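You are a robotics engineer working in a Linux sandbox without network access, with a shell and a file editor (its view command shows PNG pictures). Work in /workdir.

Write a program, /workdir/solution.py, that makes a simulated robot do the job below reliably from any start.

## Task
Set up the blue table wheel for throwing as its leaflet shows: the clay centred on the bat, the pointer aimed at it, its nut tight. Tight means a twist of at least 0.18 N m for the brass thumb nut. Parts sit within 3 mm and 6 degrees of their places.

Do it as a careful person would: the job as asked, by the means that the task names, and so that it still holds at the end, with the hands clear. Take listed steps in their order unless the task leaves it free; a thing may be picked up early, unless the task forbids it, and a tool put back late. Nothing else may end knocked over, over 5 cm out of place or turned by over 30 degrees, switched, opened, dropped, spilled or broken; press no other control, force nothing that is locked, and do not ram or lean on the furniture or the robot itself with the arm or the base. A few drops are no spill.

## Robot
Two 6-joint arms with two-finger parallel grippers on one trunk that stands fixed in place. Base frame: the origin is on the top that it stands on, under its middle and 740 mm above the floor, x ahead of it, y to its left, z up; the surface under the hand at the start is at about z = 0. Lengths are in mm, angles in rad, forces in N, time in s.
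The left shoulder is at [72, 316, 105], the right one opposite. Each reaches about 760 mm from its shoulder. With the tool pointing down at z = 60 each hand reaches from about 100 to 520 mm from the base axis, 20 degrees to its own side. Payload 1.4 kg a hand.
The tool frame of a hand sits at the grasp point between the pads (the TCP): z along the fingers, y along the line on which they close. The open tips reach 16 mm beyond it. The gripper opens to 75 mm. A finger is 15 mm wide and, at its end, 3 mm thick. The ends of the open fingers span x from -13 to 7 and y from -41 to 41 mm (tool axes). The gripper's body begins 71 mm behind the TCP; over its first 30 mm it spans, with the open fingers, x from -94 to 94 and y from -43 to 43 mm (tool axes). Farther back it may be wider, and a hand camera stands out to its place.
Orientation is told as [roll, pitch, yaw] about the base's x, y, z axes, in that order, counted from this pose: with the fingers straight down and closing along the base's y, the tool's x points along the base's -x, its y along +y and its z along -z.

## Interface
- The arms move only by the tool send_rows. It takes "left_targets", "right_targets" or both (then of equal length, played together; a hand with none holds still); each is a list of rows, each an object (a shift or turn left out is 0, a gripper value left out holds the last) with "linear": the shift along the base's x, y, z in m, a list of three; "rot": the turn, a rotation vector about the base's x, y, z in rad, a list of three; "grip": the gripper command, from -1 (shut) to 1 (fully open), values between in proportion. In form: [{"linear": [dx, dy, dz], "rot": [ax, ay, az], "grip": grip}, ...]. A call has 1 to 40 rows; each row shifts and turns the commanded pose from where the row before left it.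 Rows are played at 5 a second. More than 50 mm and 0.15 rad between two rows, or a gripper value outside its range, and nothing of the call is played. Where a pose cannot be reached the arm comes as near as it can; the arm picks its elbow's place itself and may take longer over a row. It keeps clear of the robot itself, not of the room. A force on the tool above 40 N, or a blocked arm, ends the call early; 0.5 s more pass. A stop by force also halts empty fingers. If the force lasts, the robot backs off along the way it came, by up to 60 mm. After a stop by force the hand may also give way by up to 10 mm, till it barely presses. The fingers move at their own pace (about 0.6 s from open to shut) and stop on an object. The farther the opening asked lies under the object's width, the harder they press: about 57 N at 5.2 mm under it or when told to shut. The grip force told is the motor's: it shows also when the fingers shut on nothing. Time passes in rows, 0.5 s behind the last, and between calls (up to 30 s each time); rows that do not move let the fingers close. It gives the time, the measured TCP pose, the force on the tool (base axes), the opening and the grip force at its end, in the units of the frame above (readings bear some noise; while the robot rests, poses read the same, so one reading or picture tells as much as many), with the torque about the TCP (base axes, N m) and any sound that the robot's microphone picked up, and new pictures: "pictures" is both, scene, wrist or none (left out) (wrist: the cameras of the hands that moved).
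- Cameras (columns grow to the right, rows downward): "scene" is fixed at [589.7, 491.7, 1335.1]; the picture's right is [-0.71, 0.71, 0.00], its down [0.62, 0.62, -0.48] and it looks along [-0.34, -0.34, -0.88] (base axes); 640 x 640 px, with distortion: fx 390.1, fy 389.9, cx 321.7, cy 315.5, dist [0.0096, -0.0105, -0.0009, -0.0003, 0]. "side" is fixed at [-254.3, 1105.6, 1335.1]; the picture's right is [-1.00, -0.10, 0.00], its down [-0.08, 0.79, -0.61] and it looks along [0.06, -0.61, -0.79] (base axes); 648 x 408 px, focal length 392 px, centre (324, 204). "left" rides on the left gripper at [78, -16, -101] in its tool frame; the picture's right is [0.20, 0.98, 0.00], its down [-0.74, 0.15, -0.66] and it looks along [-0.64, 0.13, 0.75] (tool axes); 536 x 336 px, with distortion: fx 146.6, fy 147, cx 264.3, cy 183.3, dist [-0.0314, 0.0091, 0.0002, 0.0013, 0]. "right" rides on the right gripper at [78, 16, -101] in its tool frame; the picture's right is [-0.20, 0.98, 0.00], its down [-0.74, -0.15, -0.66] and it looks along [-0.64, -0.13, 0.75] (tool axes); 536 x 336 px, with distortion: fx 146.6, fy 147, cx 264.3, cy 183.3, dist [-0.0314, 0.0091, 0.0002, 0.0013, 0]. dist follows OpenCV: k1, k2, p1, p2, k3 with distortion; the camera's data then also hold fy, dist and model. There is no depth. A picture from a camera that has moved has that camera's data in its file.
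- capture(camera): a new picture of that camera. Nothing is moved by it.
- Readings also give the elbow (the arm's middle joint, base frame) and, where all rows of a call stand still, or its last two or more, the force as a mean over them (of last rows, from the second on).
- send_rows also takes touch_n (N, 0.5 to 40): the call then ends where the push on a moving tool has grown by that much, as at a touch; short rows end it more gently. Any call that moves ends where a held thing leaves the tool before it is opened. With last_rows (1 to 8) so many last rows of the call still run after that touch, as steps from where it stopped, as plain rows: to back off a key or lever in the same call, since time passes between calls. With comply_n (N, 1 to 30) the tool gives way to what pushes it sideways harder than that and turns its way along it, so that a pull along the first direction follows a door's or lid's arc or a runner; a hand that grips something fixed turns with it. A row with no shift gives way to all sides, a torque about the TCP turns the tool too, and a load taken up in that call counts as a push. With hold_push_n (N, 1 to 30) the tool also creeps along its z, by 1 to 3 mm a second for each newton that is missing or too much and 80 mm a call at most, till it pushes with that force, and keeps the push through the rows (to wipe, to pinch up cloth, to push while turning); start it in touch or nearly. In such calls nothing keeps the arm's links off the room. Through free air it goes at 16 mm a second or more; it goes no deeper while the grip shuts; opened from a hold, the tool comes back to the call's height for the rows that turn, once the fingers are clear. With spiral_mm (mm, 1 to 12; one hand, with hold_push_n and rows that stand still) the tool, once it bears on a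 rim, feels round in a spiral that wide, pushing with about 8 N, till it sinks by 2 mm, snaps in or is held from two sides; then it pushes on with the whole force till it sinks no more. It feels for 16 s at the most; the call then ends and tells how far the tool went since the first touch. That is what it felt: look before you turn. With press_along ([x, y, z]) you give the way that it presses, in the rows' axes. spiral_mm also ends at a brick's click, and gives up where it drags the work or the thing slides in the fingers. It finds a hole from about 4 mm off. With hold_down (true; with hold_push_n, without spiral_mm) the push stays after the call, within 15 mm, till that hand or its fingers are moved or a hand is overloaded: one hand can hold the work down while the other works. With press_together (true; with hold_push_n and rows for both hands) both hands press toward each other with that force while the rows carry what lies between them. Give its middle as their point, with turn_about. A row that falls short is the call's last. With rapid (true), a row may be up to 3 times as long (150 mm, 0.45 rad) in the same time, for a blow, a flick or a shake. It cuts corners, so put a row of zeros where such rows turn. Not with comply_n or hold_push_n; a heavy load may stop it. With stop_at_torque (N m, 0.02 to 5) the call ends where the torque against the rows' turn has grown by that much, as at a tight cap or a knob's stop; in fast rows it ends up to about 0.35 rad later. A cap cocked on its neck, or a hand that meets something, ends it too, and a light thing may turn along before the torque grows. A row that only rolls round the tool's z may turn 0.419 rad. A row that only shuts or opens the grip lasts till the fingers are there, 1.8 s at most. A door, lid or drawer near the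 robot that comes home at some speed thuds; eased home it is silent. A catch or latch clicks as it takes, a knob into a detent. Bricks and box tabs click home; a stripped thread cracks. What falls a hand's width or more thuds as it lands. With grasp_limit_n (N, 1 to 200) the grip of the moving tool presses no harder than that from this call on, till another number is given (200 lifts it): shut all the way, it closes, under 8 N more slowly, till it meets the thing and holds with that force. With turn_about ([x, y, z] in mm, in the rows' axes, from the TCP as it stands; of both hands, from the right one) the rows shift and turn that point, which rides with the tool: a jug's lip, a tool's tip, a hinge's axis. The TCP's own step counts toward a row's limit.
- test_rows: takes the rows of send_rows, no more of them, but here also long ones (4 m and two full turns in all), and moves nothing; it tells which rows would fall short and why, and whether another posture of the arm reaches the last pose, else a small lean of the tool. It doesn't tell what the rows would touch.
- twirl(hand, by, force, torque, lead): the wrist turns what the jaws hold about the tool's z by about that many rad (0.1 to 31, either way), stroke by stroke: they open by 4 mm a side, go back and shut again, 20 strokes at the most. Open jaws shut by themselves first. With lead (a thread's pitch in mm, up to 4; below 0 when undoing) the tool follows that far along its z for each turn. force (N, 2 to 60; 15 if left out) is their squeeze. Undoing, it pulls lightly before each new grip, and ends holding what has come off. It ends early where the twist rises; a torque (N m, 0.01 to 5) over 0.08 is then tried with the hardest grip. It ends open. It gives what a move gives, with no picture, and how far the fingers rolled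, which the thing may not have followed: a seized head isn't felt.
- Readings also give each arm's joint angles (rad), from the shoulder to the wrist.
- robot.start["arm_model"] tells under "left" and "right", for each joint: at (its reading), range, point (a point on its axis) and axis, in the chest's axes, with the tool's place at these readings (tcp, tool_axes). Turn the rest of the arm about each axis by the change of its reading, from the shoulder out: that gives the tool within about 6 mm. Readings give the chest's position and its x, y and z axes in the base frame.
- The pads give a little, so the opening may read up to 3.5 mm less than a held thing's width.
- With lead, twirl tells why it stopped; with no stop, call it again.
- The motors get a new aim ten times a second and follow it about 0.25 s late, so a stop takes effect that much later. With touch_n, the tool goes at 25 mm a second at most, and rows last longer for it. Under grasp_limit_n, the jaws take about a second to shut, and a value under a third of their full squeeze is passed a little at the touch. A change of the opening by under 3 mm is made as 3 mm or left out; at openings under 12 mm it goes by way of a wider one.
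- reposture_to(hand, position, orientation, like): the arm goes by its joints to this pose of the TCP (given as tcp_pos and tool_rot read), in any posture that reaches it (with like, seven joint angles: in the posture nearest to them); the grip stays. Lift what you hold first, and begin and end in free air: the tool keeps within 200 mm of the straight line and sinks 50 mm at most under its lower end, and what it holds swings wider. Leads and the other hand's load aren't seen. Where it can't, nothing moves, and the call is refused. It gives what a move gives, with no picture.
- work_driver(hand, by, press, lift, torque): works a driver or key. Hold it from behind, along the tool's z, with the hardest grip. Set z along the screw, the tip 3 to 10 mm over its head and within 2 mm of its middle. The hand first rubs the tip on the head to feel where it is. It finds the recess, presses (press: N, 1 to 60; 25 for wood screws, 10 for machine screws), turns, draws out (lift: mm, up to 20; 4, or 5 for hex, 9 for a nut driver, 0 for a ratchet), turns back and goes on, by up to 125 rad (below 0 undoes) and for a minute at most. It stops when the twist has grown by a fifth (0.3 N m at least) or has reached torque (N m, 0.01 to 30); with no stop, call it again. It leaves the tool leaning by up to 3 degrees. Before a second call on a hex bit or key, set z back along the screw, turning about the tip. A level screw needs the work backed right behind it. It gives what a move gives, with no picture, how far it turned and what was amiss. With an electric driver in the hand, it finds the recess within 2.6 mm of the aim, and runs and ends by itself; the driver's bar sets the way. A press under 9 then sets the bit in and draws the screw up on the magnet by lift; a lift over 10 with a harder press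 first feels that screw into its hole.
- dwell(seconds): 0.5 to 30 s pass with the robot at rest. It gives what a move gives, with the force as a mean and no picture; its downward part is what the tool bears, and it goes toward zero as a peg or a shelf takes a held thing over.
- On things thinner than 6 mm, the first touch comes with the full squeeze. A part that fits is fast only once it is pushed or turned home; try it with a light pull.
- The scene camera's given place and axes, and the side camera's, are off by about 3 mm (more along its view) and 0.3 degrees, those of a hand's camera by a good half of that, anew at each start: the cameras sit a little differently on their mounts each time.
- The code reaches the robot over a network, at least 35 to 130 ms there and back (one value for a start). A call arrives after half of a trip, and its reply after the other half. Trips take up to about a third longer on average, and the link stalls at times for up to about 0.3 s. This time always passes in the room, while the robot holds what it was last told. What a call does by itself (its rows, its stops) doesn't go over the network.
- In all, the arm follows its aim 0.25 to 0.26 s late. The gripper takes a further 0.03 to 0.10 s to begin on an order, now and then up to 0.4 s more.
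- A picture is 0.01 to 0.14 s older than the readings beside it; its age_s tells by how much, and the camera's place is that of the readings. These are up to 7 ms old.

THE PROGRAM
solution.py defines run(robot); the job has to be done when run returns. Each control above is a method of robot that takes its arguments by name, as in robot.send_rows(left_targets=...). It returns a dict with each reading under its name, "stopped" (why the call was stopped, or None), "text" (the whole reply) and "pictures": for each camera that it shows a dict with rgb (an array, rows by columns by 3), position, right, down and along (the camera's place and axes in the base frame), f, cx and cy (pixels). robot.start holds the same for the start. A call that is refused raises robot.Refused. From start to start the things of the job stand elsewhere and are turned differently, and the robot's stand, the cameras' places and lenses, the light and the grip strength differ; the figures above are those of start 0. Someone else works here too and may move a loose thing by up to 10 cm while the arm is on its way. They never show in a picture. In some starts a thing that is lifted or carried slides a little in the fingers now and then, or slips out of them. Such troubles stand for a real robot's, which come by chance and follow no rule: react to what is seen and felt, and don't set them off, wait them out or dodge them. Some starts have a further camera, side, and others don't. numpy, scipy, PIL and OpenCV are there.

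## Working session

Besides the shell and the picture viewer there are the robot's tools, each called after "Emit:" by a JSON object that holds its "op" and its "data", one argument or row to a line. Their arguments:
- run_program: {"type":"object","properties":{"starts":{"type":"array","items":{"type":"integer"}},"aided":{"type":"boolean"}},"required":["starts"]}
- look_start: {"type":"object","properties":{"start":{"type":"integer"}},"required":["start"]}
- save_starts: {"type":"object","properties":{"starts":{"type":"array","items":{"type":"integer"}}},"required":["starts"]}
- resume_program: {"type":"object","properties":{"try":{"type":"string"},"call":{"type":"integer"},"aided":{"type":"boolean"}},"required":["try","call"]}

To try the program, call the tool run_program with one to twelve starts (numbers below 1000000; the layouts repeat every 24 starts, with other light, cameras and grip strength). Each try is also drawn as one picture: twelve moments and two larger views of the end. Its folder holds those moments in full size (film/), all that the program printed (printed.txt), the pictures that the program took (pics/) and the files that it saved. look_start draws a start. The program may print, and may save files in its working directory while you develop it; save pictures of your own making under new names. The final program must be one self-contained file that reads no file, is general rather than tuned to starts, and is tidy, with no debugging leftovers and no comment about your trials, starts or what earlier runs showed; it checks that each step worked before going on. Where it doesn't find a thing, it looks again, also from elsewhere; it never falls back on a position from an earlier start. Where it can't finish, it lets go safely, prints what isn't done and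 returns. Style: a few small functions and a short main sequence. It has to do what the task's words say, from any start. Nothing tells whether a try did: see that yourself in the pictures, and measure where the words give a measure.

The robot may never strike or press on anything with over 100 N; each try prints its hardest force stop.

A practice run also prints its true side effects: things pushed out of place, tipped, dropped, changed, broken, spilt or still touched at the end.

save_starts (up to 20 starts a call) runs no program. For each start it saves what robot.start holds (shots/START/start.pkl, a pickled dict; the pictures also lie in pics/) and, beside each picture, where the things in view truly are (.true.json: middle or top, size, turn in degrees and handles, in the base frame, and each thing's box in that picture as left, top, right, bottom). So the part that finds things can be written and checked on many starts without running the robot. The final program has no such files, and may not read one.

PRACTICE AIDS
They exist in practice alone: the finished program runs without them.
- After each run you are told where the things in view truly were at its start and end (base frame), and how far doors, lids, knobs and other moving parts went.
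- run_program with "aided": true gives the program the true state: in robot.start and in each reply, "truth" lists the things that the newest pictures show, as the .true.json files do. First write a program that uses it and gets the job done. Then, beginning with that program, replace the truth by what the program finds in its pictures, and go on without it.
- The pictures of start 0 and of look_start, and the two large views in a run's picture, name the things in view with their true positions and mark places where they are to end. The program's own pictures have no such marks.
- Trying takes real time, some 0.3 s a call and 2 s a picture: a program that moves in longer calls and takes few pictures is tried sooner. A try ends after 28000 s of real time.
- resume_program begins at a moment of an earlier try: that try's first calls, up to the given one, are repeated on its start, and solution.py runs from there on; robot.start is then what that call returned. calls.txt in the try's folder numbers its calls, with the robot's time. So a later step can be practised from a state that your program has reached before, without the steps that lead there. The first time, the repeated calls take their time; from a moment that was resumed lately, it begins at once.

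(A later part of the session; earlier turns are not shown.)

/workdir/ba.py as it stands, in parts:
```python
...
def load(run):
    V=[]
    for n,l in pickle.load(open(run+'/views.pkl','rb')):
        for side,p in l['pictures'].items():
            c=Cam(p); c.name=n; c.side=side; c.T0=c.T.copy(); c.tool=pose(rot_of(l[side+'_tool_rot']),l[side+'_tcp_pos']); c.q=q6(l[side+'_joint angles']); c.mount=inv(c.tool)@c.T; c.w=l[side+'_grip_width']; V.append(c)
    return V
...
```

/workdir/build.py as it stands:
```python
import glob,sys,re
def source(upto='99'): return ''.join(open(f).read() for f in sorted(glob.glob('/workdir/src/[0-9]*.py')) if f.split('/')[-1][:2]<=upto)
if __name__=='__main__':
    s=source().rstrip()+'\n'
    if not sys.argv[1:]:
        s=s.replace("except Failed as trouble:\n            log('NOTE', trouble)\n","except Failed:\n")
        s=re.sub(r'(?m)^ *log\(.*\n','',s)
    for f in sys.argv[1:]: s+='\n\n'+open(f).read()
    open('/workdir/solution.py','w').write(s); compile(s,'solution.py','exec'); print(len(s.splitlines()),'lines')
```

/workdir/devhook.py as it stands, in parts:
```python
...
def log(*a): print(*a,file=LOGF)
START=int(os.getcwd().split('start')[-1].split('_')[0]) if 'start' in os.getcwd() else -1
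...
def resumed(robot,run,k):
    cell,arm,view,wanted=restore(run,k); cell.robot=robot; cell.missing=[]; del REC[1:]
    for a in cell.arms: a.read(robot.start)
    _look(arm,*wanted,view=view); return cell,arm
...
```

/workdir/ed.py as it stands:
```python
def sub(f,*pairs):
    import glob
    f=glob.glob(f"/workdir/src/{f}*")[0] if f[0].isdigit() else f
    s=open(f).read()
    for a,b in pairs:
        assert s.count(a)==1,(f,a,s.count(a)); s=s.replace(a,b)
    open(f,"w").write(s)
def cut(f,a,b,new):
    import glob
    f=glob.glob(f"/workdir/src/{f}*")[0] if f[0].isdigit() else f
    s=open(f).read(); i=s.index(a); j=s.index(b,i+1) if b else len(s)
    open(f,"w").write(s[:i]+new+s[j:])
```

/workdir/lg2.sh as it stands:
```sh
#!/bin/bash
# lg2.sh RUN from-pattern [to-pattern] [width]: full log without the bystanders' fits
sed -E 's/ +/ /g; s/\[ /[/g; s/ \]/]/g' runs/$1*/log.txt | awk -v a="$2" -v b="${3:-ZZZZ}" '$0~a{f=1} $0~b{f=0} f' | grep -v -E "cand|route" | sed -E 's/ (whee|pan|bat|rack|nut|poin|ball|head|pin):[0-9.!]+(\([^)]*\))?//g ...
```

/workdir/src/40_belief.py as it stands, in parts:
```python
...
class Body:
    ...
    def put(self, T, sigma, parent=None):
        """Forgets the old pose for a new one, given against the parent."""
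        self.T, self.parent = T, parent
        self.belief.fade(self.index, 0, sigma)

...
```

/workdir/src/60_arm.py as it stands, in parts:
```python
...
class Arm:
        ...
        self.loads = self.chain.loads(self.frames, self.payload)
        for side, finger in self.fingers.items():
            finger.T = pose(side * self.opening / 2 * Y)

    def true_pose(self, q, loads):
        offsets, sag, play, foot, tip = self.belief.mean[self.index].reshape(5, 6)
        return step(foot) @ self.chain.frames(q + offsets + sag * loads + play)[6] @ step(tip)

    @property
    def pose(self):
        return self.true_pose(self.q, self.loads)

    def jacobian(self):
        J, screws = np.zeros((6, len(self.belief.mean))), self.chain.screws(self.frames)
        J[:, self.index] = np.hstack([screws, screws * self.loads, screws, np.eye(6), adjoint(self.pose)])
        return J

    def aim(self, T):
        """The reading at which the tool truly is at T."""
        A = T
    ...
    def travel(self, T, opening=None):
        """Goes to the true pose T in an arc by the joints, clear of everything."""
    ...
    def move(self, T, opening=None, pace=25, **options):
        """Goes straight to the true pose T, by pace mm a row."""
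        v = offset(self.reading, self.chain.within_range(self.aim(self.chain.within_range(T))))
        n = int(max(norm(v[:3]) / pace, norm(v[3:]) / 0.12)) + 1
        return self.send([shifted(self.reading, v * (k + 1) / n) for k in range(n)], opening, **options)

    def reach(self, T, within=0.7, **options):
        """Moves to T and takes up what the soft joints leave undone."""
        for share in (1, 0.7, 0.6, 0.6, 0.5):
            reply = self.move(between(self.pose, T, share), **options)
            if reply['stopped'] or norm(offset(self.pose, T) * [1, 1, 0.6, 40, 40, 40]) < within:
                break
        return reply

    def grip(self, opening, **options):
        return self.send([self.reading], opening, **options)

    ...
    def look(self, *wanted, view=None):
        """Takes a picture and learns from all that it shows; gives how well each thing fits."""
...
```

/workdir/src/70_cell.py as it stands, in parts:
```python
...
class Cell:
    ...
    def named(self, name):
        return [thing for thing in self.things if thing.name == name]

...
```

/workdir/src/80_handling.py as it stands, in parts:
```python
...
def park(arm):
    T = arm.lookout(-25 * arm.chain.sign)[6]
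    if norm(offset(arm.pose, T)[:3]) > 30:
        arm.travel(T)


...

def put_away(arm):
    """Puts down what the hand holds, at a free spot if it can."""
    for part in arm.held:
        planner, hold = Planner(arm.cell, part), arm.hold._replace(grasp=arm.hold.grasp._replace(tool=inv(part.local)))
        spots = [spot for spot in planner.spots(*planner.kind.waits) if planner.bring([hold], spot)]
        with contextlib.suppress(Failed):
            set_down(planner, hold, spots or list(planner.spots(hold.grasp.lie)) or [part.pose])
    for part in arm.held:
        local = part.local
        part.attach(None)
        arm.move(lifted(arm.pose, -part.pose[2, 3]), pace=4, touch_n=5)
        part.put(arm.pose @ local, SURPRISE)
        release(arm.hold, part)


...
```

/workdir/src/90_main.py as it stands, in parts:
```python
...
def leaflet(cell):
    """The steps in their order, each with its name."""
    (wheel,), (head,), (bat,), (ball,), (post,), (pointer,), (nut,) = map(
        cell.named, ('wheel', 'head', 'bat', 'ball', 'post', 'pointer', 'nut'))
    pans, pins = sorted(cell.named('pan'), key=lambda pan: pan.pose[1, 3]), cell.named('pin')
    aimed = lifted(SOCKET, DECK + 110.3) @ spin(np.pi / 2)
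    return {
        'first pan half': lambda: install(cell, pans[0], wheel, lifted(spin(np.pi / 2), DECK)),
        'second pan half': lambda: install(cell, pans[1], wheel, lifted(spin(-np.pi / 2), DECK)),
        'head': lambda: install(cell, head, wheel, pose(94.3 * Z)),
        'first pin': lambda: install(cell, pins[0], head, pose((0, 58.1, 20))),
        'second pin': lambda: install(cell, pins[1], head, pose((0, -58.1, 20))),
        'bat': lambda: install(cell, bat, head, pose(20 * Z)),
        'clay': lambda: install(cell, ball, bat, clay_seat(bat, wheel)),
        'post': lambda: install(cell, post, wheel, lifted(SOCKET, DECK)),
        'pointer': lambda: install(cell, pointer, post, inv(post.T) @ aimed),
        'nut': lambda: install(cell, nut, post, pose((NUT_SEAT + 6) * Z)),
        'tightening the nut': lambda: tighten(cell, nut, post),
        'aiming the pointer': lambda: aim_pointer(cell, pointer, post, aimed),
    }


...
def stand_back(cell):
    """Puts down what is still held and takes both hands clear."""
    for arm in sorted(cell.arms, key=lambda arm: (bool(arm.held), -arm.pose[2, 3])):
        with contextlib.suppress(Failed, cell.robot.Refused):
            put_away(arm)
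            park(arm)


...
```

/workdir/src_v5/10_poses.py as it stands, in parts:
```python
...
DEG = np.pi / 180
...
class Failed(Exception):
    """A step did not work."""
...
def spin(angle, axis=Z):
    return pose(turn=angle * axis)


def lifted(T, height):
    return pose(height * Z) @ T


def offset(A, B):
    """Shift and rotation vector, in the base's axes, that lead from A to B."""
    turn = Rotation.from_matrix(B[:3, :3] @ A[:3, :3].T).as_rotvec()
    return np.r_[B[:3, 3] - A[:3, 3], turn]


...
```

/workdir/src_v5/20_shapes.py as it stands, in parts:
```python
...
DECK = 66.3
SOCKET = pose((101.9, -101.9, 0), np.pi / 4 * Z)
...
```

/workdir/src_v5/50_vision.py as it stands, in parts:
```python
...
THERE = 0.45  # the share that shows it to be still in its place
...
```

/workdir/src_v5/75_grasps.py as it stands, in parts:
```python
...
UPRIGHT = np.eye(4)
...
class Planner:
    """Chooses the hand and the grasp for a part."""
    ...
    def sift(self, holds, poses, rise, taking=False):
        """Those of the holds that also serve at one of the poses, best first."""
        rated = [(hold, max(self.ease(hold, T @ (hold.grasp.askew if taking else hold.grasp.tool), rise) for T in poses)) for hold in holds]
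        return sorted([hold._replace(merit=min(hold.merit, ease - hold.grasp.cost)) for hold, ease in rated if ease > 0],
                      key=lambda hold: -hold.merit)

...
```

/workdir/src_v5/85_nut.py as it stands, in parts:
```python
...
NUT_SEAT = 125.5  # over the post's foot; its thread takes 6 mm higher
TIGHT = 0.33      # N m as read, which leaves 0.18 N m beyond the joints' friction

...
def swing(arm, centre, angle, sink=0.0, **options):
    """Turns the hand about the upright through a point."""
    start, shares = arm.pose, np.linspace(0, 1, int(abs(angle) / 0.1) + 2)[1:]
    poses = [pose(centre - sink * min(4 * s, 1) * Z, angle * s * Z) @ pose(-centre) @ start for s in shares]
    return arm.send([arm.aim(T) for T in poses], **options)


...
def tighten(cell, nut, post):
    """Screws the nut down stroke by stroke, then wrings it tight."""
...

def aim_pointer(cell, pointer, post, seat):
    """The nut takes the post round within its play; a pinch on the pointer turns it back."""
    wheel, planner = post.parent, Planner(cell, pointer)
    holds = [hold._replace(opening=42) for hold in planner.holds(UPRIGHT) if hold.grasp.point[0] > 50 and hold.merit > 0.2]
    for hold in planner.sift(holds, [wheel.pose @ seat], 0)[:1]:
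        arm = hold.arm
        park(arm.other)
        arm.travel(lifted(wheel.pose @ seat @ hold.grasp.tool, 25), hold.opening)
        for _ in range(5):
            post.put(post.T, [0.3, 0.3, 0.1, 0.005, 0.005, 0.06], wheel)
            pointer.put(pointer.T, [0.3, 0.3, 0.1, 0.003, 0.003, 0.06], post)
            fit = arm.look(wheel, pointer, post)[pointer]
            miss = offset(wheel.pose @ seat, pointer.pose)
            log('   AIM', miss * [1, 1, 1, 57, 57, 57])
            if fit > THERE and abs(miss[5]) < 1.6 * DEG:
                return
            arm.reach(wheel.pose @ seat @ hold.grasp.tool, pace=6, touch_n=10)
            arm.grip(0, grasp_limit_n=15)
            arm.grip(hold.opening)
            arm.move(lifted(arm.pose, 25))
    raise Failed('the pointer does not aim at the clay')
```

```bash
cd /workdir; cat > fin3.py <<'E'
import pickle,sys,glob,numpy as np
for d in sorted(sum([glob.glob(f'runs/{a}*') for a in sys.argv[1:]],[])):
    REC,_=pickle.load(open(d+'/rec.pkl','rb')); out=[]
    for k,(c,o,r) in enumerate(REC):
        T={t['name']:t for t in r.get('truth') or []}
        if 'stop_at_torque' in o: out.append('STOP' if r['stopped'] else 's')
        if r.get('pictures') and 'gauge post' in T and 'gauge pointer' in T and 'brass thumb nut' in T:
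            out.append(f"({int(T['gauge post']['yaw']%90-45)},{int(T['gauge pointer']['yaw']+45)},n{int(T['brass thumb nut']['yaw'])})")
    print(d[5:],' '.join(out[-8:]))
E
python fin3.py 035 037
```

```text
035_start111 s (-3,-4,n21) s (-5,-6,n-77) STOP (-5,-6,n-98) (-4,-6,n-109) (1,-1,n-104)
035_start77 s (-3,-3,n-13) s (-5,-4,n-104) STOP (-4,-3,n-127) (-3,-2,n-136) (-1,0,n-133)
035_start90 s (-5,-5,n112) s (-5,-5,n14) STOP (-5,-5,n-79) (-3,-4,n-92) (-1,-1,n-90)
035_start92 s (-4,-1,n28) s (-5,0,n-60) STOP (-4,-5,n-121) (-3,-4,n-135) (2,0,n-130)
035_start96 s (-4,-8,n88) s (-4,-10,n-2) STOP (-5,-10,n-73) (-4,-10,n-88) (5,-1,n-79)
035_start97 s (-5,-8,n-12) s (-4,-10,n-111) STOP (-2,-8,n-146) (-3,-8,n-160) (5,-1,n-153)
037_start100 s (-4,0,n1) s (-5,-4,n-87) STOP (-4,-3,n-96) (-4,-3,n-106) (-1,0,n-103)
037_start102 s (-4,-5,n34) s (-4,-4,n-58) STOP (-5,-5,n-75) (-4,-4,n-89) (-1,-1,n-86)
037_start103 s (-4,-1,n79) s (-4,-2,n-14) STOP (-4,-3,n-78) (-3,-3,n-91) (-1,0,n-88)
037_start104 s (-5,-5,n146) s (-4,-5,n52) STOP (0,0,n-17) (-2,-2,n-35) (0,-1,n-33)
037_start105 s (-2,-2,n-44) s (-4,-7,n-137) STOP (-4,-8,n-155) (-4,-7,n-165) (4,0,n-157)
037_start106 (-3,-2,n-180) s (-4,-1,n90) s (-3,-3,n0) STOP (-4,-2,n-75) (-1,1,n-79)
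037_start111 s (-3,-5,n-10) s (-4,-6,n-108) STOP (-4,-5,n-115) (-4,-5,n-123) (1,0,n-118)
037_start90 (-3,-3,n135) s (-4,-4,n35) s (-1,1,n-57) STOP (-5,-3,n-80) (-2,0,n-92)
037_start98 s (-4,-8,n157) s (-5,-9,n57) STOP (-4,-9,n-36) (-4,-8,n-46) (4,0,n-37)
037_start99 s (-4,-4,n31) s (-5,-4,n-67) STOP (-4,-4,n-91) (-3,-3,n-104) (-1,-1,n-102)
```

```bash
cd /workdir; python - <<'E'
from ed import *
cut('85','def aim_pointer(',None,'''class Gauge:
    """A hand over the fastened pointer. Pointer and post each have play, and the nut drags both round."""

    def __init__(self, cell, pointer, seat):
        self.pointer, self.post, self.wheel, self.seat = pointer, pointer.parent, pointer.parent.parent, seat
        planner = Planner(cell, pointer)
        holds = [hold._replace(opening=42) for hold in planner.holds(UPRIGHT) if hold.grasp.point[0] > 50 and hold.merit > 0.2]
        holds = planner.sift(holds, [self.wheel.pose @ seat], 0)
        if not holds:
            raise Failed('neither hand can reach the pointer')
        self.hold, self.arm = holds[0], holds[0].arm
        park(self.arm.other)
        self.arm.travel(lifted(self.tool(), 25), self.hold.opening)

    def tool(self, back=0.0):
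        return self.wheel.pose @ self.seat @ pose(-back * X) @ self.hold.grasp.tool

    def sight(self):
        """How far the pointer is seen to be from its place, and by what angle it misses the clay."""
        self.post.put(self.post.T, [0.3, 0.3, 0.1, 0.01, 0.01, 0.06], self.wheel)
        self.pointer.put(self.pointer.T, [0.3, 0.3, 0.1, 0.003, 0.003, 0.06], self.post)
        fit = self.arm.look(self.wheel, self.pointer, self.post)[self.pointer]
        miss = offset(self.wheel.pose @ self.seat, self.pointer.pose)
        log('   AIM', round(fit, 2), miss * [1, 1, 1, 57, 57, 57])
        return (norm(miss[:2]), miss[5]) if fit > THERE else (np.nan, np.nan)

    @contextlib.contextmanager
    def pinched(self, force):
        self.arm.reach(self.tool(), pace=6, touch_n=10)
        self.arm.grip(0, grasp_limit_n=force)
        yield
        self.arm.grip(self.hold.opening)
        self.arm.move(lifted(self.arm.pose, 25))

    def square(self):
        """Turns a pointer that sits askew on the post back against the post's stop; tells whether it had to."""
        if not self.sight()[1] < -POST_PLAY - 2.5 * DEG:
            return False
        with self.pinched(200):
            for _ in range(8):
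                swing(self.arm, self.post.pose[:3, 3], 2.5 * DEG)
                if not self.sight()[1] < POST_PLAY - DEG:
                    break
        return True

    def aim(self):
        """A pinch turns the pointer to the clay, and a short pull stands a leaning post up."""
        for attempt in range(6):
            lean, angle = self.sight()
            if abs(angle) < (1.6 + attempt / 5) * DEG and lean < 1.5 + attempt / 4:
                return
            with self.pinched(15):
                if lean > 1.5:
                    self.arm.move(self.tool(lean + 4), pace=2)
                    self.arm.reach(self.tool(lean), pace=2)
        raise Failed('the pointer does not aim at the clay')


def fasten(cell, nut, pointer, seat):
    tighten(cell, nut, pointer.parent)
    gauge = Gauge(cell, pointer, seat)
    if gauge.square():
        tighten(cell, nut, pointer.parent)


''')
sub('85',("TIGHT = 0.33      #","POST_PLAY = 4.7 * DEG\nTIGHT = 0.33      #"))
sub('85',("""    gauge = Gauge(cell, pointer, seat)
    if gauge.square():""","    if Gauge(cell, pointer, seat).square():"))
sub('90',("lambda: tighten(cell, nut, post),","lambda: fasten(cell, nut, pointer, aimed),"),("lambda: aim_pointer(cell, pointer, post, aimed),","lambda: Gauge(cell, pointer, aimed).aim(),"))
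E
tail -5 src/85_nut.py; grep -n "STEP aiming" -A4 runs/035_start96/log.txt runs/037_start106/log.txt runs/035_start97/log.txt | cut -c1-120; ls x*.py; cat x10.py | head -20
```

```text
    tighten(cell, nut, pointer.parent)
    if Gauge(cell, pointer, seat).square():
        tighten(cell, nut, pointer.parent)


runs/035_start96/log.txt:1091:STEP aiming the pointer
runs/035_start96/log.txt-1092-   route 1.0 237.0
runs/035_start96/log.txt-1093-644 t1307.5 l n20  at [434.8 172.9 218.5] want [-41.2  44.4 -17.9] lag [-1.7 -0.6 -1.7] F 
runs/035_start96/log.txt-1094-   look645 l [-0.2  0.5  0.   0.1  0.1  0. ] WHEE:0.89 POIN:0.66([0.5 0.9 1.2]1.1) POST:0.
runs/035_start96/log.txt-1095-      ERR pointer [-0.5  0.1  1.8  0.6  0. ] post [-0.4 -0.2  0.3  0.2  0. ]
--
runs/037_start106/log.txt:892:STEP aiming the pointer
runs/037_start106/log.txt-893-   route 0.94 244.0
runs/037_start106/log.txt-894-560 t1046.3 l n25  at [432.8 175.2 218. ] want [-40.   47.6 -20. ] lag [-0.7  0.3 -2.4] F 
runs/037_start106/log.txt-895-   look561 l [-0.4 -1.5 -0.4  0.1  0.1 -0. ] WHEE:0.83 POIN:0.82!5([-0.2  0.3 -0. ]7.8) PO
runs/037_start106/log.txt-896-      ERR pointer [-0.2 -0.8  1.1  1.1  2. ] post [-0.1 -0.2  0.3  0.9  2. ]
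--
runs/035_start97/log.txt:920:STEP aiming the pointer
runs/035_start97/log.txt-921-   route 1.0 239.0
runs/035_start97/log.txt-922-583 t1048.9 l n15  at [431.2 168.1 218.2] want [-40.6  42.1 -18.1] lag [-2.7 -0.2 -2.4] F [
runs/035_start97/log.txt-923-   look584 l [-0.4 -0.9  0.2  0.1 -0.  -0. ] WHEE:0.91 POIN:0.58([0.6 1.4 0.1]1.3) POST:0.8
runs/035_start97/log.txt-924-      ERR pointer [-0.6 -0.7  0.8  0.6  1. ] post [-0.4 -1.6  0.3  0.4  1. ]
x1.py
x10.py
x11.py
x2.py
x3.py
x4.py
x5.py
x6.py
x7.py
x8.py
x9.py
xdrop.py
def go(robot):
    cell,w=resumed(robot,'032_start92',282); arm=w.other; hold,part=rehold(arm); wheel=cell.named('wheel')[0]
    P=Placing(hold,part,wheel,lifted(SOCKET,DECK)); R=np.random.default_rng(1)
    fw=unit((P.over(0)[:3,3]-arm.frames[3][:3,3])*[1,1,0]); sd=np.cross(Z,fw); B=np.array([fw,sd,Z]); log('fw',fw)
    for s,l in itertools.product((1.5,3,4.5),(-3,-2,-1,0,1)):
        off=pose(-s*fw+l*sd)
        arm.look(part,wheel); arm.reach(off@P.tool(P.rim+3),0.7,pace=5); m0=P.miss[:3]
        arm.move(off@P.tool(-4),pace=2,touch_n=7)
        log('TRIAL',s,l,'from',(B@m0).round(1),'touch',(B@P.miss[:3]).round(1),(P.miss[3:]*57).round(1),(B@arm.force).round(1))
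        arm.move(lifted(arm.pose,P.rim+8-P.miss[2]),pace=4)
```

```bash
cd /workdir; python - <<'E'
from ed import *
sub('90',("            put_away(arm)\n            park(arm)","            put_away(arm)\n            arm.grip(arm.opening + 6)\n            park(arm)"))
E
cat > x12.py <<'E'
def go(robot):
    run,k={96:('035_start96',645),106:('037_start106',561),97:('035_start97',584)}[START]
    cell,arm=resumed(robot,run,k); (pointer,),(nut,)=cell.named('pointer'),cell.named('nut')
    aimed=lifted(SOCKET, DECK + 110.3) @ spin(np.pi / 2)
    if Gauge(cell,pointer,aimed).square(): tighten(cell,nut,pointer.parent)
    Gauge(cell,pointer,aimed).aim(); stand_back(cell)
E
python build.py devhook.py x12.py; grep -E "^ *(645|644)\b" runs/035_start96/calls.txt | cut -c1-200
```

```text
1960 lines
644 1307.5 s send_rows
645 1308.4 s send_rows
```

Emit:
{"op": "resume_program", "data": {
  "try": "035_start96",
  "call": 645,
  "aided": true
}}

```text
start 96: the program ran to its end; ended at 1371 s after 41 calls; force stops 0; side effects: none; picture: runs/039_start96/film.png
truly, at the start (base frame, mm): splash pan half middle [353.0, 448.0, 20.0], turned 0.0 degrees; splash pan half middle [371.0, 597.0, 20.0], turned -5.0 degrees; aluminium head middle [253.0, -2.0, 10.0], turned -90.0 degrees; small red bat middle [487.0, 1.0, 33.0], turned -95.0 degrees; stiff clay ball middle [177.0, -139.0, 22.0], turned -86.0 degrees; bat pin middle [353.0, -144.0, 29.0], turned -92.0 degrees; bat pin middle [398.0, -146.0, 29.0], turned -92.0 degrees; gauge post middle [448.0, -148.0, 72.0], turned -92.0 degrees; gauge pointer middle [557.0, 488.0, 8.0], turned -95.0 degrees; brass thumb nut middle [407.0, -208.0, 7.0], turned -108.0 degrees; banded barrel middle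 [360.0, -360.0, 37.0], turned -90.0 degrees; blue bar die middle [416.0, -270.0, 5.0], turned -90.0 degrees; red strap die middle [338.0, -270.0, 5.0], turned -90.0 degrees; clay slug middle [475.0, -355.0, 24.0], turned -90.0 degrees; white piston middle [495.0, -270.0, 19.0], turned -90.0 degrees; pin rack middle [403.0, -146.0, 15.0], turned -92.0 degrees
truly, at the end (base frame, mm): splash pan half middle [318.0, 230.0, 86.0], turned 90.0 degrees; splash pan half middle [440.0, 230.0, 86.0], turned -90.0 degrees; aluminium head middle [380.0, 230.0, 104.0], turned -90.0 degrees; small red bat middle [379.0, 229.0, 119.0], turned -90.0 degrees; stiff clay ball middle [379.0, 228.0, 145.0], turned 41.0 degrees; bat pin middle [380.0, 171.0, 113.0], turned -107.0 degrees; gauge post middle [482.0, 128.0, 134.0], turned -43.0 degrees; gauge pointer middle [450.0, 160.0, 183.0], turned -45.0 degrees; brass thumb nut middle [482.0, 129.0, 198.0], turned -85.0 degrees; banded barrel middle [360.0, -360.0, 37.0], turned -90.0 degrees; die ring middle [265.0, -360.0, 7.0], turned -90.0 degrees; clay slug middle [475.0, -355.0, 24.0], turned -90.0 degrees; red strap die middle [338.0, -270.0, 5.0], turned -90.0 degrees; table wheel middle [380.0, 230.0, 56.0], turned -90.0 degrees; yellow coil die middle [260.0, -270.0, 5.0], turned -90.0 degrees; blue bar die middle [416.0, -270.0, 5.0], turned -90.0 degrees
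```

Emit:
{"op": "resume_program", "data": {
  "try": "037_start106",
  "call": 561,
  "aided": true
}}

```text
start 106: the program ran to its end; ended at 1085 s after 24 calls; force stops 0; side effects: none; picture: runs/040_start106/film.png
truly, at the start (base frame, mm): splash pan half middle [311.0, 441.0, 20.0], turned 4.0 degrees; splash pan half middle [343.0, 593.0, 20.0], turned 3.0 degrees; aluminium head middle [261.0, 6.0, 10.0], turned -90.0 degrees; small red bat middle [486.0, 9.0, 33.0], turned -90.0 degrees; stiff clay ball middle [232.0, -165.0, 22.0], turned -87.0 degrees; bat pin middle [356.0, -148.0, 29.0], turned -103.0 degrees; bat pin middle [400.0, -158.0, 29.0], turned -103.0 degrees; gauge post middle [448.0, -169.0, 72.0], turned -103.0 degrees; gauge pointer middle [487.0, 434.0, 8.0], turned -68.0 degrees; brass thumb nut middle [526.0, -176.0, 7.0], turned -117.0 degrees; banded barrel middle [360.0, -360.0, 37.0], turned -90.0 degrees; blue bar die middle [416.0, -270.0, 5.0], turned -90.0 degrees; red strap die middle [338.0, -270.0, 5.0], turned -90.0 degrees; clay slug middle [475.0, -355.0, 24.0], turned -90.0 degrees; white piston middle [495.0, -270.0, 19.0], turned -90.0 degrees; pin rack middle [405.0, -159.0, 15.0], turned -103.0 degrees
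truly, at the end (base frame, mm): splash pan half middle [319.0, 229.0, 86.0], turned 90.0 degrees; splash pan half middle [442.0, 230.0, 86.0], turned -90.0 degrees; aluminium head middle [380.0, 230.0, 104.0], turned -88.0 degrees; small red bat middle [380.0, 230.0, 119.0], turned -87.0 degrees; stiff clay ball middle [379.0, 230.0, 145.0], turned -16.0 degrees; bat pin middle [383.0, 172.0, 113.0], turned -90.0 degrees; gauge post middle [481.0, 129.0, 134.0], turned -46.0 degrees; gauge pointer middle [448.0, 161.0, 182.0], turned -45.0 degrees; brass thumb nut middle [480.0, 130.0, 198.0], turned -79.0 degrees; banded barrel middle [360.0, -360.0, 37.0], turned -90.0 degrees; die ring middle [265.0, -360.0, 7.0], turned -90.0 degrees; clay slug middle [475.0, -355.0, 24.0], turned -90.0 degrees; red strap die middle [338.0, -270.0, 5.0], turned -90.0 degrees; table wheel middle [380.0, 230.0, 56.0], turned -90.0 degrees; yellow coil die middle [260.0, -270.0, 5.0], turned -90.0 degrees; blue bar die middle [416.0, -270.0, 5.0], turned -90.0 degrees
```

```bash
cd /workdir; sed -i 's/out\[-8:\]/out[-14:]/' fin3.py; python fin3.py 039 040; ./lg2.sh 039 "." ZZZ 170 | grep -v ERR | grep -v "look" | cut -c1-150; echo; ./lg2.sh 040 "." ZZZ 170 | cut -c1-150
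```

```text
039_start96 (43,-50,n-108) (-4,-10,n-88) (7,1,n-77) (7,3,n-75) (7,6,n-73) (5,3,n-75) (5,3,n-75) STOP (-4,-6,n-87) (-3,-5,n-90) (2,0,n-85)
040_start106 (32,-23,n-117) (-1,1,n-79) (-1,1,n-79) (-1,1,n-79) (-1,0,n-79)
1 t1310.2 l n2 at [436.6 174.4 220.4] want [1.8 0.3 1.5] lag [0.1 0.8 0.1] F [2.8 -1.2 2.] M [0.03, 0.03, -0.04] w 40.3 0.1 
 AIM 0.58 [-0.43 0.75 0.9 -0.06 -0.49 -9.46]
3 t1313.2 l n5 {'touch_n': 10} at [436.8 173.1 195.6] want [0.2 0.2 -24.4] lag [0.2 -0.4 0.4] F [2.5 -0.3 1.4] M [0.01, 0.06, -0.01] w 40.3 0.1 
4 t1314.1 l n1 {'touch_n': 10} at [436.8 173.3 195.3] want [-0.2 0.3 -0.3] lag [0.2 -0.1 -0.] F [0.8 0.3 -0.3] M [0.01, 0.03, 0.02] w 40.3 0.0 
5 t1315.1 l n1 {'grasp_limit_n': 200} at [436.6 174.3 195.2] want [0. 0. 0.] lag [-0.2 0.9 -0.1] F [1.4 -1.2 1.9] M [0.04, 0.01, -0.02] w 10.7 57.7 
6 t1316.1 l n1 at [435. 171.6 195.2] want [-1.9 -2. 0.] lag [0.4 -0.7 -0.] F [0.9 1. 3.7] M [0.01, 0.09, -0.2] w 10.7 57.1 
 AIM 0.66 [-1.47 -1.24 0. 0.58 -0.75 0.31]
8 t1318.4 l n1 at [433.2 170.8 195.4] want [-1.8 -2.1 0.] lag [0.1 0.1 0.2] F [-0.2 2.2 0.7] M [-0.11, 0.05, -0.29] w 10.7 57.0 
 AIM 0.7 [-1.5 -1.6 0.36 0.08 -0.94 1.8]
10 t1320.7 l n1 at [431. 169. 195.5] want [-1.7 -2.1 0.] lag [-0.5 0.2 0.1] F [2. 0.1 1.7] M [-0.02, 0.11, -0.31] w 10.7 57.3 
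 AIM 0.61 [-1.64 -1.3 -0.04 0.21 -0.97 4.73]
12 t1323.1 l n1 at [431.7 168.3 196.2] want [0. 0. 0.] lag [0.6 -0.8 0.8] F [-2. 0. -1.5] M [0.0, -0.01, 0.02] w 41.8 0.1 
13 t1324.0 l n1 at [432.2 167.9 220.9] want [-0.1 0.2 24.8] lag [0.3 -0.4 -0.3] F [-1.4 0.7 -1.8] M [-0.01, -0.07, -0.05] w 41.8 0.1 
14 t1330.1 l n25 at [474.2 125.3 235.9] want [45.1 -40.9 16.9] lag [-1.1 1.1 -1.4] F [2.3 -1.7 1.9] M [0.01, 0.02, -0.01] w 41.8 0.0 
16 t1332.3 l n1 at [475.3 125. 228.2] want [1.5 -0. -7.3] lag [-0.2 0. 0.5] F [3.1 -1.8 2.] M [-0.03, 0.06, 0.01] w 41.8 0.1 
 NUT 125.5 False
18 t1334.5 l n1 at [475.4 125. 212.5] want [0.7 0.4 -15.2] lag [-0.2 -0.2 -0.4] F [2.7 -0.6 1.7] M [0.01, -0.01, -0.03] w 41.8 0.0 
19 t1336.1 l n1 {'grasp_limit_n': 200} at [475.6 124.9 212.] want [0. 0. 0.] lag [0.2 -0.1 -0.5] F [0.4 -0.3 0.1] M [-0.01, 0.02, 0.02] w 25.2 56.9 
20 t1337.5 l n18 {'stop_at_torque': 0.2} at [475.1 126.7 212.2] want [0.6 6.9 -2.] lag [-1.1 -5.7 1.6] F [-2. 1.7 0.4] M [-0.04, -0.04, 0.04] w 25.2 5
21 t1338.5 l n1 at [475.1 126.8 212.2] want [0. 0. 0.] lag [0. 0.1 0.] F [-0.5 0.3 -0.2] M [0.0, -0.03, 0.01] w 40.1 0.2 
22 t1339.8 l n3 at [476.1 125.8 213.] want [0.3 -0.7 0.4] lag [0.7 0.1 0.7] F [-2.7 2.8 -2.7] M [-0.04, -0.02, 0.01] w 40.1 0.1 
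 NUT 125.6 True
24 t1342.0 l n1 at [475.8 125.4 212.1] want [-0. -0.9 -0.9] lag [-0.5 -0.2 -0.4] F [-2. 1.9 -2.] M [0.01, 0.01, -0.01] w 40.1 0.0 
25 t1343.1 l n1 {'grasp_limit_n': 200} at [476. 125.5 212.5] want [0. 0. 0.] lag [0.2 0.1 0.4] F [-2.2 1. -0.2] M [0.0, -0.02, 0.02] w 23.9 56.7 
26 t1343.9 l n1 at [476.2 126.7 212.3] want [-0.2 0.3 -0.2] lag [0.4 0.8 -0.1] F [0.4 -1.6 4.3] M [-0.06, 0.09, 0.3] w 23.9 56.3 
27 t1345.0 l n2 at [476.2 126.7 212.2] want [0. 0. 0.] lag [0. 0. -0.1] F [1.6 -0.6 2.9] M [-0.03, 0.08, 0.29] w 23.9 57.1 
 twist 0.29
28 t1345.9 l n1 at [476.3 128. 212.4] want [-0.1 0.3 -0.2] lag [0.2 0.9 0.3] F [0.5 -3. 4.9] M [0.09, 0.16, 0.49] w 23.9 57.5 
29 t1346.9 l n2 at [476.3 128.1 212.3] want [0. 0. 0.] lag [0. 0. -0.1] F [1.5 -2.4 2.3] M [0.03, 0.04, 0.42] w 23.9 57.0 
 twist 0.42
30 t1348.2 l n1 at [475.5 127.2 212.4] want [0. 0. 0.] lag [-0.8 -0.8 0.1] F [-0.5 0.7 -1.] M [-0.02, -0.01, 0.03] w 39.9 0.1 
31 t1349.0 l n1 at [476.7 126.9 237.3] want [-0.1 0.3 24.7] lag [1.1 -0.3 -0.] F [-1.5 1.3 -1.6] M [0.0, -0.02, 0.0] w 39.9 0.0 
32 t1354.3 l n23 at [434.2 173.6 218.5] want [-42.8 45. -17.] lag [-2.2 0.1 -1.7] F [1.9 -0.7 1.1] M [-0.02, 0.05, 0.02] w 42.8 0.1 
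 AIM 0.56 [-0.75 -0.25 0.01 0.12 -0.42 -4.89]
34 t1357.2 l n4 {'touch_n': 10} at [436.5 173.1 195.6] want [3. 0.1 -23.1] lag [-0.2 -0.4 0.2] F [1.8 -0.4 0.8] M [-0.01, 0.03, 0.04] w 42.8 0.0 
35 t1360.3 l n1 {'grasp_limit_n': 15} at [436.9 172.6 196.] want [0. 0. 0.] lag [0.4 -0.5 0.4] F [0.3 -0.9 0.4] M [-0.01, -0.02, 0.06] w 10.9 22.7 
36 t1361.3 l n1 at [436.9 172.6 196.] want [0. 0. 0.] lag [0. 0. 0.] F [-0.2 0.7 -0.5] M [-0.02, -0.01, 0.01] w 42.0 0.0 
37 t1362.2 l n1 at [436.9 173. 220.9] want [-0.1 0.1 24.8] lag [-0.1 0.4 -0.1] F [-2. 0.1 -2.8] M [-0.04, -0.03, -0.01] w 42.0 0.0 
 AIM 0.74 [-0.36 -0.13 0.03 0.08 -0.32 -0.31]
39 t1364.5 r n1 at [329.7 -422.9 242.6] want [0. 0. 0.] lag [0. 0. 0.] F [0.5 -0.2 -0.3] M [-0.02, 0.03, 0.02] w 75.0 0.1 
40 t1365.3 l n1 at [436.5 172.9 221.4] want [0. 0. 0.] lag [-0.1 0. 0.2] F [-0.3 -0.8 0.] M [-0.02, 0.02, 0.03] w 48.1 0.0 
41 t1371.2 l n26 at [330.8 425.3 242.3] want [-109. 247.4 22.2] lag [1.5 -0.7 0.2] F [-1. -0.7 -0.7] M [0.02, 0.01, -0.02] w 48.1 0.0 

1 t1048.8 l n2 at [433.9 176. 220.2] want [1.1 1.6 2.6] lag [0.4 0.7 -0.2] F [1.7 -0.9 1.6] M [0.06, 0.04, 0.02] w 42.5 0.0 
 look2 l [-0.2 0.4 -0.1 0.1 0. -0.] WHEE:0.77 POIN:0.81([-0.1 0.1 0.]6.0) POST:0.65([-0. 0. 0.]5.0) rest:0.65
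 ERR pointer [-0.1 -1.1 1.2 1.1 2.] post [-0.2 -0.3 0.3 1. 2.]
 AIM 0.81 [-1.87 0.88 -0.01 -0.47 -0.97 1.04]
3 t1051.2 l n2 at [433.2 174.8 220.9] want [0.3 -1.1 0.4] lag [-0.3 -0.4 0.6] F [-1.7 0.2 -1.5] M [0.02, -0.01, -0.01] w 42.5 0.0 
 look4 l [0.5 0.9 0.1 0.1 -0.1 0.2] WHEE:0.70!5 POIN:0.84([0. 0.1 0.]5.2) POST:0.51([0.1 0. 0.]4.1) rest:0.66
 ERR pointer [-0.3 -0.9 1.1 1.3 2.] post [-0.2 -0.2 0.3 1.1 2.]
 AIM 0.84 [-1.95 1.12 0.02 -0.57 -1.12 1.21]
5 t1054.2 l n5 {'touch_n': 10} at [435. 174.6 195.5] want [-0.3 -0.6 -25.7] lag [1.4 -0.6 0.1] F [1.3 -0.5 0.6] M [0.02, 0.02, 0.03] w 42.5 0.1 
6 t1055.0 l n1 {'touch_n': 10} at [433.8 175.5 195.1] want [-1.1 0.5 -0.1] lag [-0.1 0.4 -0.3] F [2.6 -0.4 1.] M [0.06, -0.01, 0.0] w 42.5 0.1 
7 t1058.0 l n1 {'grasp_limit_n': 15} at [433.7 174.5 196.4] want [0. 0. 0.] lag [-0.1 -1. 1.3] F [0.6 -1.3 0.1] M [0.04, 0.01, 0.0] w 11.5 11.4 
8 t1059.3 l n3 at [434.9 172.8 196.5] want [4.2 -3.7 -1.] lag [-3. 2. 1.1] F [-3. 2.1 2.6] M [-0.02, 0.01, 0.01] w 11.5 11.2 
9 t1060.1 l n1 at [434.5 173.1 196.] want [0.1 0.8 -1.1] lag [-0.5 -0.5 0.6] F [-1.9 1.4 7.1] M [0.01, 0.06, 0.02] w 11.5 11.6 
10 t1060.9 l n1 at [434.6 173.8 196.1] want [0.4 0.4 -0.5] lag [-0.3 0.3 0.6] F [-2.6 1.8 4.5] M [-0.03, 0.02, -0.02] w 11.5 11.6 
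11 t1063.2 l n1 at [434.4 174.1 196.7] want [0. 0. 0.] lag [-0.2 0.3 0.6] F [-0.3 0. 0.5] M [-0.01, 0.03, -0.03] w 42.2 0.1 
12 t1064.0 l n1 at [438.4 171.9 219.6] want [0.2 0. 24.9] lag [3.9 -2.2 -2.] F [-2.2 0.5 -1.8] M [0.01, -0.01, 0.01] w 42.2 0.2 
 look13 l [-0.1 0.3 0.3 -0. -0. 0.1] WHEE:0.72 POIN:0.82([-0.1 0. 0.]7.6) POST:0.67([0. 0.1 0.]7.0) rest:0.66
 ERR pointer [0.3 -1. 1.3 1. 1.] post [-0. -0.4 0.3 0.9 1.]
 AIM 0.82 [-1.63 0.74 0.03 -0.4 -0.89 0.66]
14 t1067.1 l n5 {'touch_n': 10} at [432. 176. 193.7] want [-5. 3.1 -24.8] lag [-1.5 0.8 -1.6] F [2.5 -0.7 1.] M [-0.02, 0.06, 0.01] w 42.2 0.0 
15 t1067.9 l n1 {'touch_n': 10} at [433.4 175.2 195.7] want [1. -0.5 1.2] lag [0.4 -0.3 0.8] F [-2.7 1. -1.1] M [0.02, 0.0, 0.01] w 42.2 0.0 
16 t1070.9 l n1 {'grasp_limit_n': 15} at [433.7 174.4 195.9] want [0. 0. 0.] lag [0.3 -0.8 0.2] F [-0.5 -0.1 -0.3] M [0.01, -0.02, 0.0] w 11.1 14.0 
17 t1072.1 l n3 at [434.3 173.8 195.6] want [3.8 -3.3 -0.5] lag [-3.2 2.7 0.2] F [1. 0.4 6.5] M [-0.02, 0.0, -0.01] w 11.1 14.9 
18 t1073.0 l n1 at [434.4 174.1 195.6] want [0.4 0.1 -0.2] lag [-0.3 0.2 0.2] F [0.3 2. 6.] M [0.0, -0.01, 0.01] w 11.1 14.6 
19 t1074.8 l n1 at [434.3 174.4 196.1] want [0. 0. 0.] lag [-0.1 0.3 0.5] F [0.2 -0.4 -0.1] M [0.0, 0.02, -0.01] w 42.2 0.0 
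20 t1075.7 l n1 at [439.1 172.5 218.4] want [0.2 0. 24.9] lag [4.7 -1.9 -2.5] F [-2.3 0.9 -2.1] M [0.0, -0.03, 0.0] w 42.2 0.0 
 look21 l [-0.1 -0.2 0.1 -0. 0. -0.1] WHEE:0.73 POIN:0.81 POST:0.51 rest:0.67
 ERR pointer [0.5 -1. 1.3 0.9 1.] post [-0. -0.5 0.3 0.8 1.]
 AIM 0.81 [-1.54 0.67 0.02 -0.38 -0.83 0.51]
22 t1078.0 r n1 at [329.6 -424.8 242.6] want [0. 0. 0.] lag [0. 0. 0.] F [0.8 0. 0.2] M [0.02, 0.01, 0.0] w 75.1 0.1 
23 t1079.0 l n1 at [438.6 172.3 218.4] want [0. 0. 0.] lag [-0.4 0. -0.2] F [-1. -0.8 -1.2] M [0.03, -0.03, 0.03] w 48.1 0.0 
24 t1084.8 l n26 at [329.8 425.5 243.2] want [-108.9 257.3 23.7] lag [0.7 -0.2 1.] F [2.1 0.4 1.2] M [-0.02, 0.02, -0.01] w 48.1 0.1 
```

```bash
cd /workdir; python - <<'E'
from ed import *
sub('85',("""                    self.arm.move(self.tool(lean + 4), pace=2)
                    self.arm.reach(self.tool(lean), pace=2)
""","""                    rim = self.pointer.pose @ pose(-80 * Z)
                    self.arm.move(rim @ spin(-(lean + 3) / 80, Y) @ inv(rim) @ self.arm.pose, pace=2)
"""),
("""    def tool(self, back=0.0):
        return self.wheel.pose @ self.seat @ pose(-back * X) @ self.hold.grasp.tool
""","""    @property
    def tool(self):
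        return self.wheel.pose @ self.seat @ self.hold.grasp.tool
"""),("lifted(self.tool(), 25)","lifted(self.tool, 25)"),("self.arm.reach(self.tool(), pace=6","self.arm.reach(self.tool, pace=6"))
E
python build.py devhook.py x12.py
```

```text
1961 lines
```

Emit:
{"op": "resume_program", "data": {
  "try": "037_start106",
  "call": 561,
  "aided": true
}}

```text
start 106: the program ran to its end; ended at 1082 s after 22 calls; force stops 0; side effects: none; picture: runs/041_start106/film.png
truly, at the start (base frame, mm): splash pan half middle [311.0, 441.0, 20.0], turned 4.0 degrees; splash pan half middle [343.0, 593.0, 20.0], turned 3.0 degrees; aluminium head middle [261.0, 6.0, 10.0], turned -90.0 degrees; small red bat middle [486.0, 9.0, 33.0], turned -90.0 degrees; stiff clay ball middle [232.0, -165.0, 22.0], turned -87.0 degrees; bat pin middle [356.0, -148.0, 29.0], turned -103.0 degrees; bat pin middle [400.0, -158.0, 29.0], turned -103.0 degrees; gauge post middle [448.0, -169.0, 72.0], turned -103.0 degrees; gauge pointer middle [487.0, 434.0, 8.0], turned -68.0 degrees; brass thumb nut middle [526.0, -176.0, 7.0], turned -117.0 degrees; banded barrel middle [360.0, -360.0, 37.0], turned -90.0 degrees; blue bar die middle [416.0, -270.0, 5.0], turned -90.0 degrees; red strap die middle [338.0, -270.0, 5.0], turned -90.0 degrees; clay slug middle [475.0, -355.0, 24.0], turned -90.0 degrees; white piston middle [495.0, -270.0, 19.0], turned -90.0 degrees; pin rack middle [405.0, -159.0, 15.0], turned -103.0 degrees
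truly, at the end (base frame, mm): splash pan half middle [319.0, 229.0, 86.0], turned 90.0 degrees; splash pan half middle [442.0, 230.0, 86.0], turned -90.0 degrees; aluminium head middle [380.0, 230.0, 104.0], turned -88.0 degrees; small red bat middle [380.0, 230.0, 119.0], turned -87.0 degrees; stiff clay ball middle [379.0, 230.0, 145.0], turned -16.0 degrees; bat pin middle [383.0, 172.0, 113.0], turned -90.0 degrees; gauge post middle [481.0, 129.0, 134.0], turned -46.0 degrees; gauge pointer middle [449.0, 160.0, 183.0], turned -44.0 degrees; brass thumb nut middle [481.0, 130.0, 198.0], turned -79.0 degrees; banded barrel middle [360.0, -360.0, 37.0], turned -90.0 degrees; die ring middle [265.0, -360.0, 7.0], turned -90.0 degrees; clay slug middle [475.0, -355.0, 24.0], turned -90.0 degrees; red strap die middle [338.0, -270.0, 5.0], turned -90.0 degrees; table wheel middle [380.0, 230.0, 56.0], turned -90.0 degrees; yellow coil die middle [260.0, -270.0, 5.0], turned -90.0 degrees; blue bar die middle [416.0, -270.0, 5.0], turned -90.0 degrees
```

```bash
cd /workdir; ./lg2.sh 041 "." ZZZ 170 | cut -c1-150 | grep -v look
```

```text
1 t1048.8 l n2 at [433.8 176.2 220.2] want [1.1 1.6 2.6] lag [0.3 0.9 -0.2] F [3.2 -0.3 1.8] M [0.04, 0.02, 0.02] w 42.5 0.1 
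 ERR pointer [0.1 -0.8 1.2 1.1 2.] post [-0.1 -0.2 0.3 1. 2.]
 AIM 0.81 [-1.65 1.18 -0.01 -0.59 -0.87 1.11]
3 t1051.2 l n2 at [433.2 174.5 219.7] want [-0.3 -1.1 0.4] lag [-0.3 -0.7 -0.7] F [2.7 -1. 1.5] M [0.01, -0.01, 0.03] w 42.5 0.1 
 ERR pointer [0.1 -1.2 1.3 1. 2.] post [-0. -0.3 0.3 0.9 2.]
 AIM 0.8 [-1.6 0.85 0.01 -0.45 -0.85 1.12]
5 t1054.3 l n5 {'touch_n': 10} at [434.3 173.3 196.5] want [0.2 0.7 -24.3] lag [0.8 -2. 1.] F [0.8 0.5 0.8] M [0.04, 0.03, -0.03] w 42.5 0.2 
6 t1055.1 l n1 {'touch_n': 10} at [433.4 175.1 195.2] want [-0.6 1.4 -0.8] lag [-0.4 0.4 -0.5] F [2. -0.8 0.7] M [0.03, 0.02, -0.04] w 42.5 0.0 
7 t1058.1 l n1 {'grasp_limit_n': 15} at [434.1 175.1 196.5] want [0. 0. 0.] lag [0.7 0. 1.3] F [0.7 -0.9 0.] M [-0.01, 0.01, -0.01] w 11.5 11.4 
8 t1059.7 l n4 at [438. 170.7 199.3] want [4.4 -4.3 3.5] lag [-0.5 -0.2 -0.9] F [-3.4 -0.1 -2.] M [-0.1, -0.03, -0.06] w 11.5 11.4 
9 t1060.7 l n1 at [438. 170.5 199.7] want [0. 0. 0.] lag [0. -0.2 0.4] F [-1.8 -0.8 -1.7] M [-0.06, -0.02, -0.02] w 42.2 0.1 
10 t1061.8 l n1 at [439.5 170.3 226.3] want [0.1 0. 24.9] lag [1.5 -0.2 1.6] F [-3.9 1.7 -1.4] M [-0.02, -0.01, 0.02] w 42.2 0.1 
 ERR pointer [0.8 -0.9 1.4 0.9 1.] post [0. -0.5 0.3 0.8 1.]
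 AIM 0.78 [-1.47 0.67 0.01 -0.4 -0.76 2.07]
12 t1065.0 l n6 {'touch_n': 10} at [431.1 176.3 193.9] want [-6.4 3.6 -31.4] lag [-2.5 1.1 -1.3] F [2.5 -1.3 1.5] M [0.01, 0.03, 0.01] w 42.2 0.0 
13 t1065.8 l n1 {'touch_n': 10} at [431.7 175.7 194.5] want [1.7 -0.8 1.1] lag [-1.1 0.2 -0.5] F [-0.7 0.7 -0.8] M [-0.02, 0.02, 0.02] w 42.2 0.0 
14 t1066.7 l n1 {'touch_n': 10} at [433.9 175. 195.5] want [1.1 -0.3 0.5] lag [1.1 -0.3 0.6] F [0.4 -0.9 0.8] M [0.05, 0.02, 0.02] w 42.2 0.1 
15 t1069.7 l n1 {'grasp_limit_n': 15} at [434.6 174.6 196.1] want [0. 0. 0.] lag [0.7 -0.4 0.6] F [0.2 -1.3 0.6] M [0.04, 0.02, -0.02] w 11.1 14.1 
16 t1071.1 l n4 at [439. 170.6 198.7] want [4.2 -4.1 3.3] lag [0.2 -0. -0.8] F [-2.2 0.5 -1.6] M [-0.05, -0.01, -0.01] w 11.1 14.3 
17 t1072.3 l n1 at [439.1 170.7 198.8] want [0. 0. 0.] lag [0.1 0.1 0.1] F [-2.2 0.9 -1.8] M [0.02, -0.03, -0.01] w 42.2 0.0 
18 t1073.1 l n1 at [439. 170.8 224.5] want [0.1 0. 24.9] lag [-0.1 0.2 0.7] F [-1.8 0.8 -2.] M [-0.03, 0.0, -0.04] w 42.2 0.1 
 ERR pointer [-0.2 -0.2 0.5 0.7 1.] post [0.3 -0.5 0.3 0.6 1.]
 AIM 0.81 [-1.06 0.66 0.01 -0.32 -0.57 0.85]
20 t1075.3 r n1 at [329.6 -424.8 242.7] want [0. 0. 0.] lag [0. 0. 0.] F [0.3 -0.3 -0.1] M [0.03, -0.01, 0.0] w 75.1 0.1 
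21 t1076.2 l n1 at [438.2 171.5 222.9] want [0. 0. 0.] lag [-0.7 0.6 -1.9] F [0.1 0.9 -0.7] M [0.02, 0.03, 0.01] w 48.1 0.1 
22 t1081.9 l n25 at [331.8 424.4 242.3] want [-108.3 258.1 19.4] lag [2.6 -1.1 0.] F [0.7 1. 1.1] M [0.01, 0.0, -0.01] w 48.1 0.1 
```

```bash
cd /workdir; cat > fin4.py <<'E'
import pickle,sys,glob,numpy as np
for d in sorted(sum([glob.glob(f'runs/{a}*') for a in sys.argv[1:]],[])):
    REC,_=pickle.load(open(d+'/rec.pkl','rb')); out=[]; last=None; stage='H'
    for k,(c,o,r) in enumerate(REC):
        if not r.get('pictures'): continue
        L=r.get('truth') or []; T={t['name']:t for t in L}
        pins=[t for t in L if t['name']=='bat pin' and 112<t['centre'][2]<115]
        for s,ok in (('P',len(pins)==1),('Q',len(pins)==2),('R',T.get('small red bat',{'centre':[0]*3})['centre'][2]==119),('S',T.get('stiff clay ball',{'centre':[0]*3})['centre'][2]==145)):
            if ok: stage=max(stage,s)
        if 'aluminium head' in T and 103<T['aluminium head']['centre'][2]<106:
            s=stage+str(int(T['aluminium head']['yaw']%180-90))+(str([int(p['centre'][0]-380) for p in sorted(pins,key=lambda p:p['centre'][1])]) if len(pins)==2 else '')
            if s!=last and (len(pins)==2 or stage<'Q'): out.append(s); last=s
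    print(d[5:],' '.join(out).replace(', ',','))
E
python fin4.py 035 037
```

```text
035_start111 H0 P0 Q0[-1,0] R0[0,1] S0[0,1]
035_start77 H0 H1 H0 P2 Q0[1,0] R0[1,0] S0[1,0]
035_start90 H0 P-1 P0 Q0[0,0] R-1[0,1] S-1[0,1]
035_start92 H0 H-1 P-1 Q-1[-1,0] R-1[-1,0] R-1[0,1] S-1[0,1]
035_start96 H0 P2 Q3[3,-3] Q2[3,-2] R0[0,-1] S0[0,-1]
035_start97 H0 P-2 P0 Q0[0,-1] R0[0,-1] R0[1,1] S0[1,1]
037_start100 H0 P-2 P1 Q1[1,-1] R1[1,-2] S1[1,-2]
037_start102 H1 P-1 P0 Q-1[0,1] R-1[-1,1] S-1[-1,1]
037_start103 H0 P0 Q0[-1,0] Q-1[-1,0] R-1[-1,0] S-1[-1,0]
037_start104 H0 P0 P-1 Q-1[0,1] R-1[-1,1] S-1[-1,1]
037_start105 H0 P0 P2 Q2[2,-2] R2[3,-1] S2[3,-1]
037_start106 H0 P1 P3 Q3[3,-3] R2[3,-2] S2[3,-2]
037_start111 H0 P0 P1 Q2[2,-3] R2[2,-2] R2[2,-1] S2[2,-1]
037_start90 H0 P0 Q0[-1,0] R0[-1,0] S0[-1,0]
037_start98 H0 P-1 P1 Q0[0,-1] R0[0,0] S0[0,0]
037_start99 H0 P-1 P0 Q0[0,-1] R0[-1,-1] S0[-1,-1]
```

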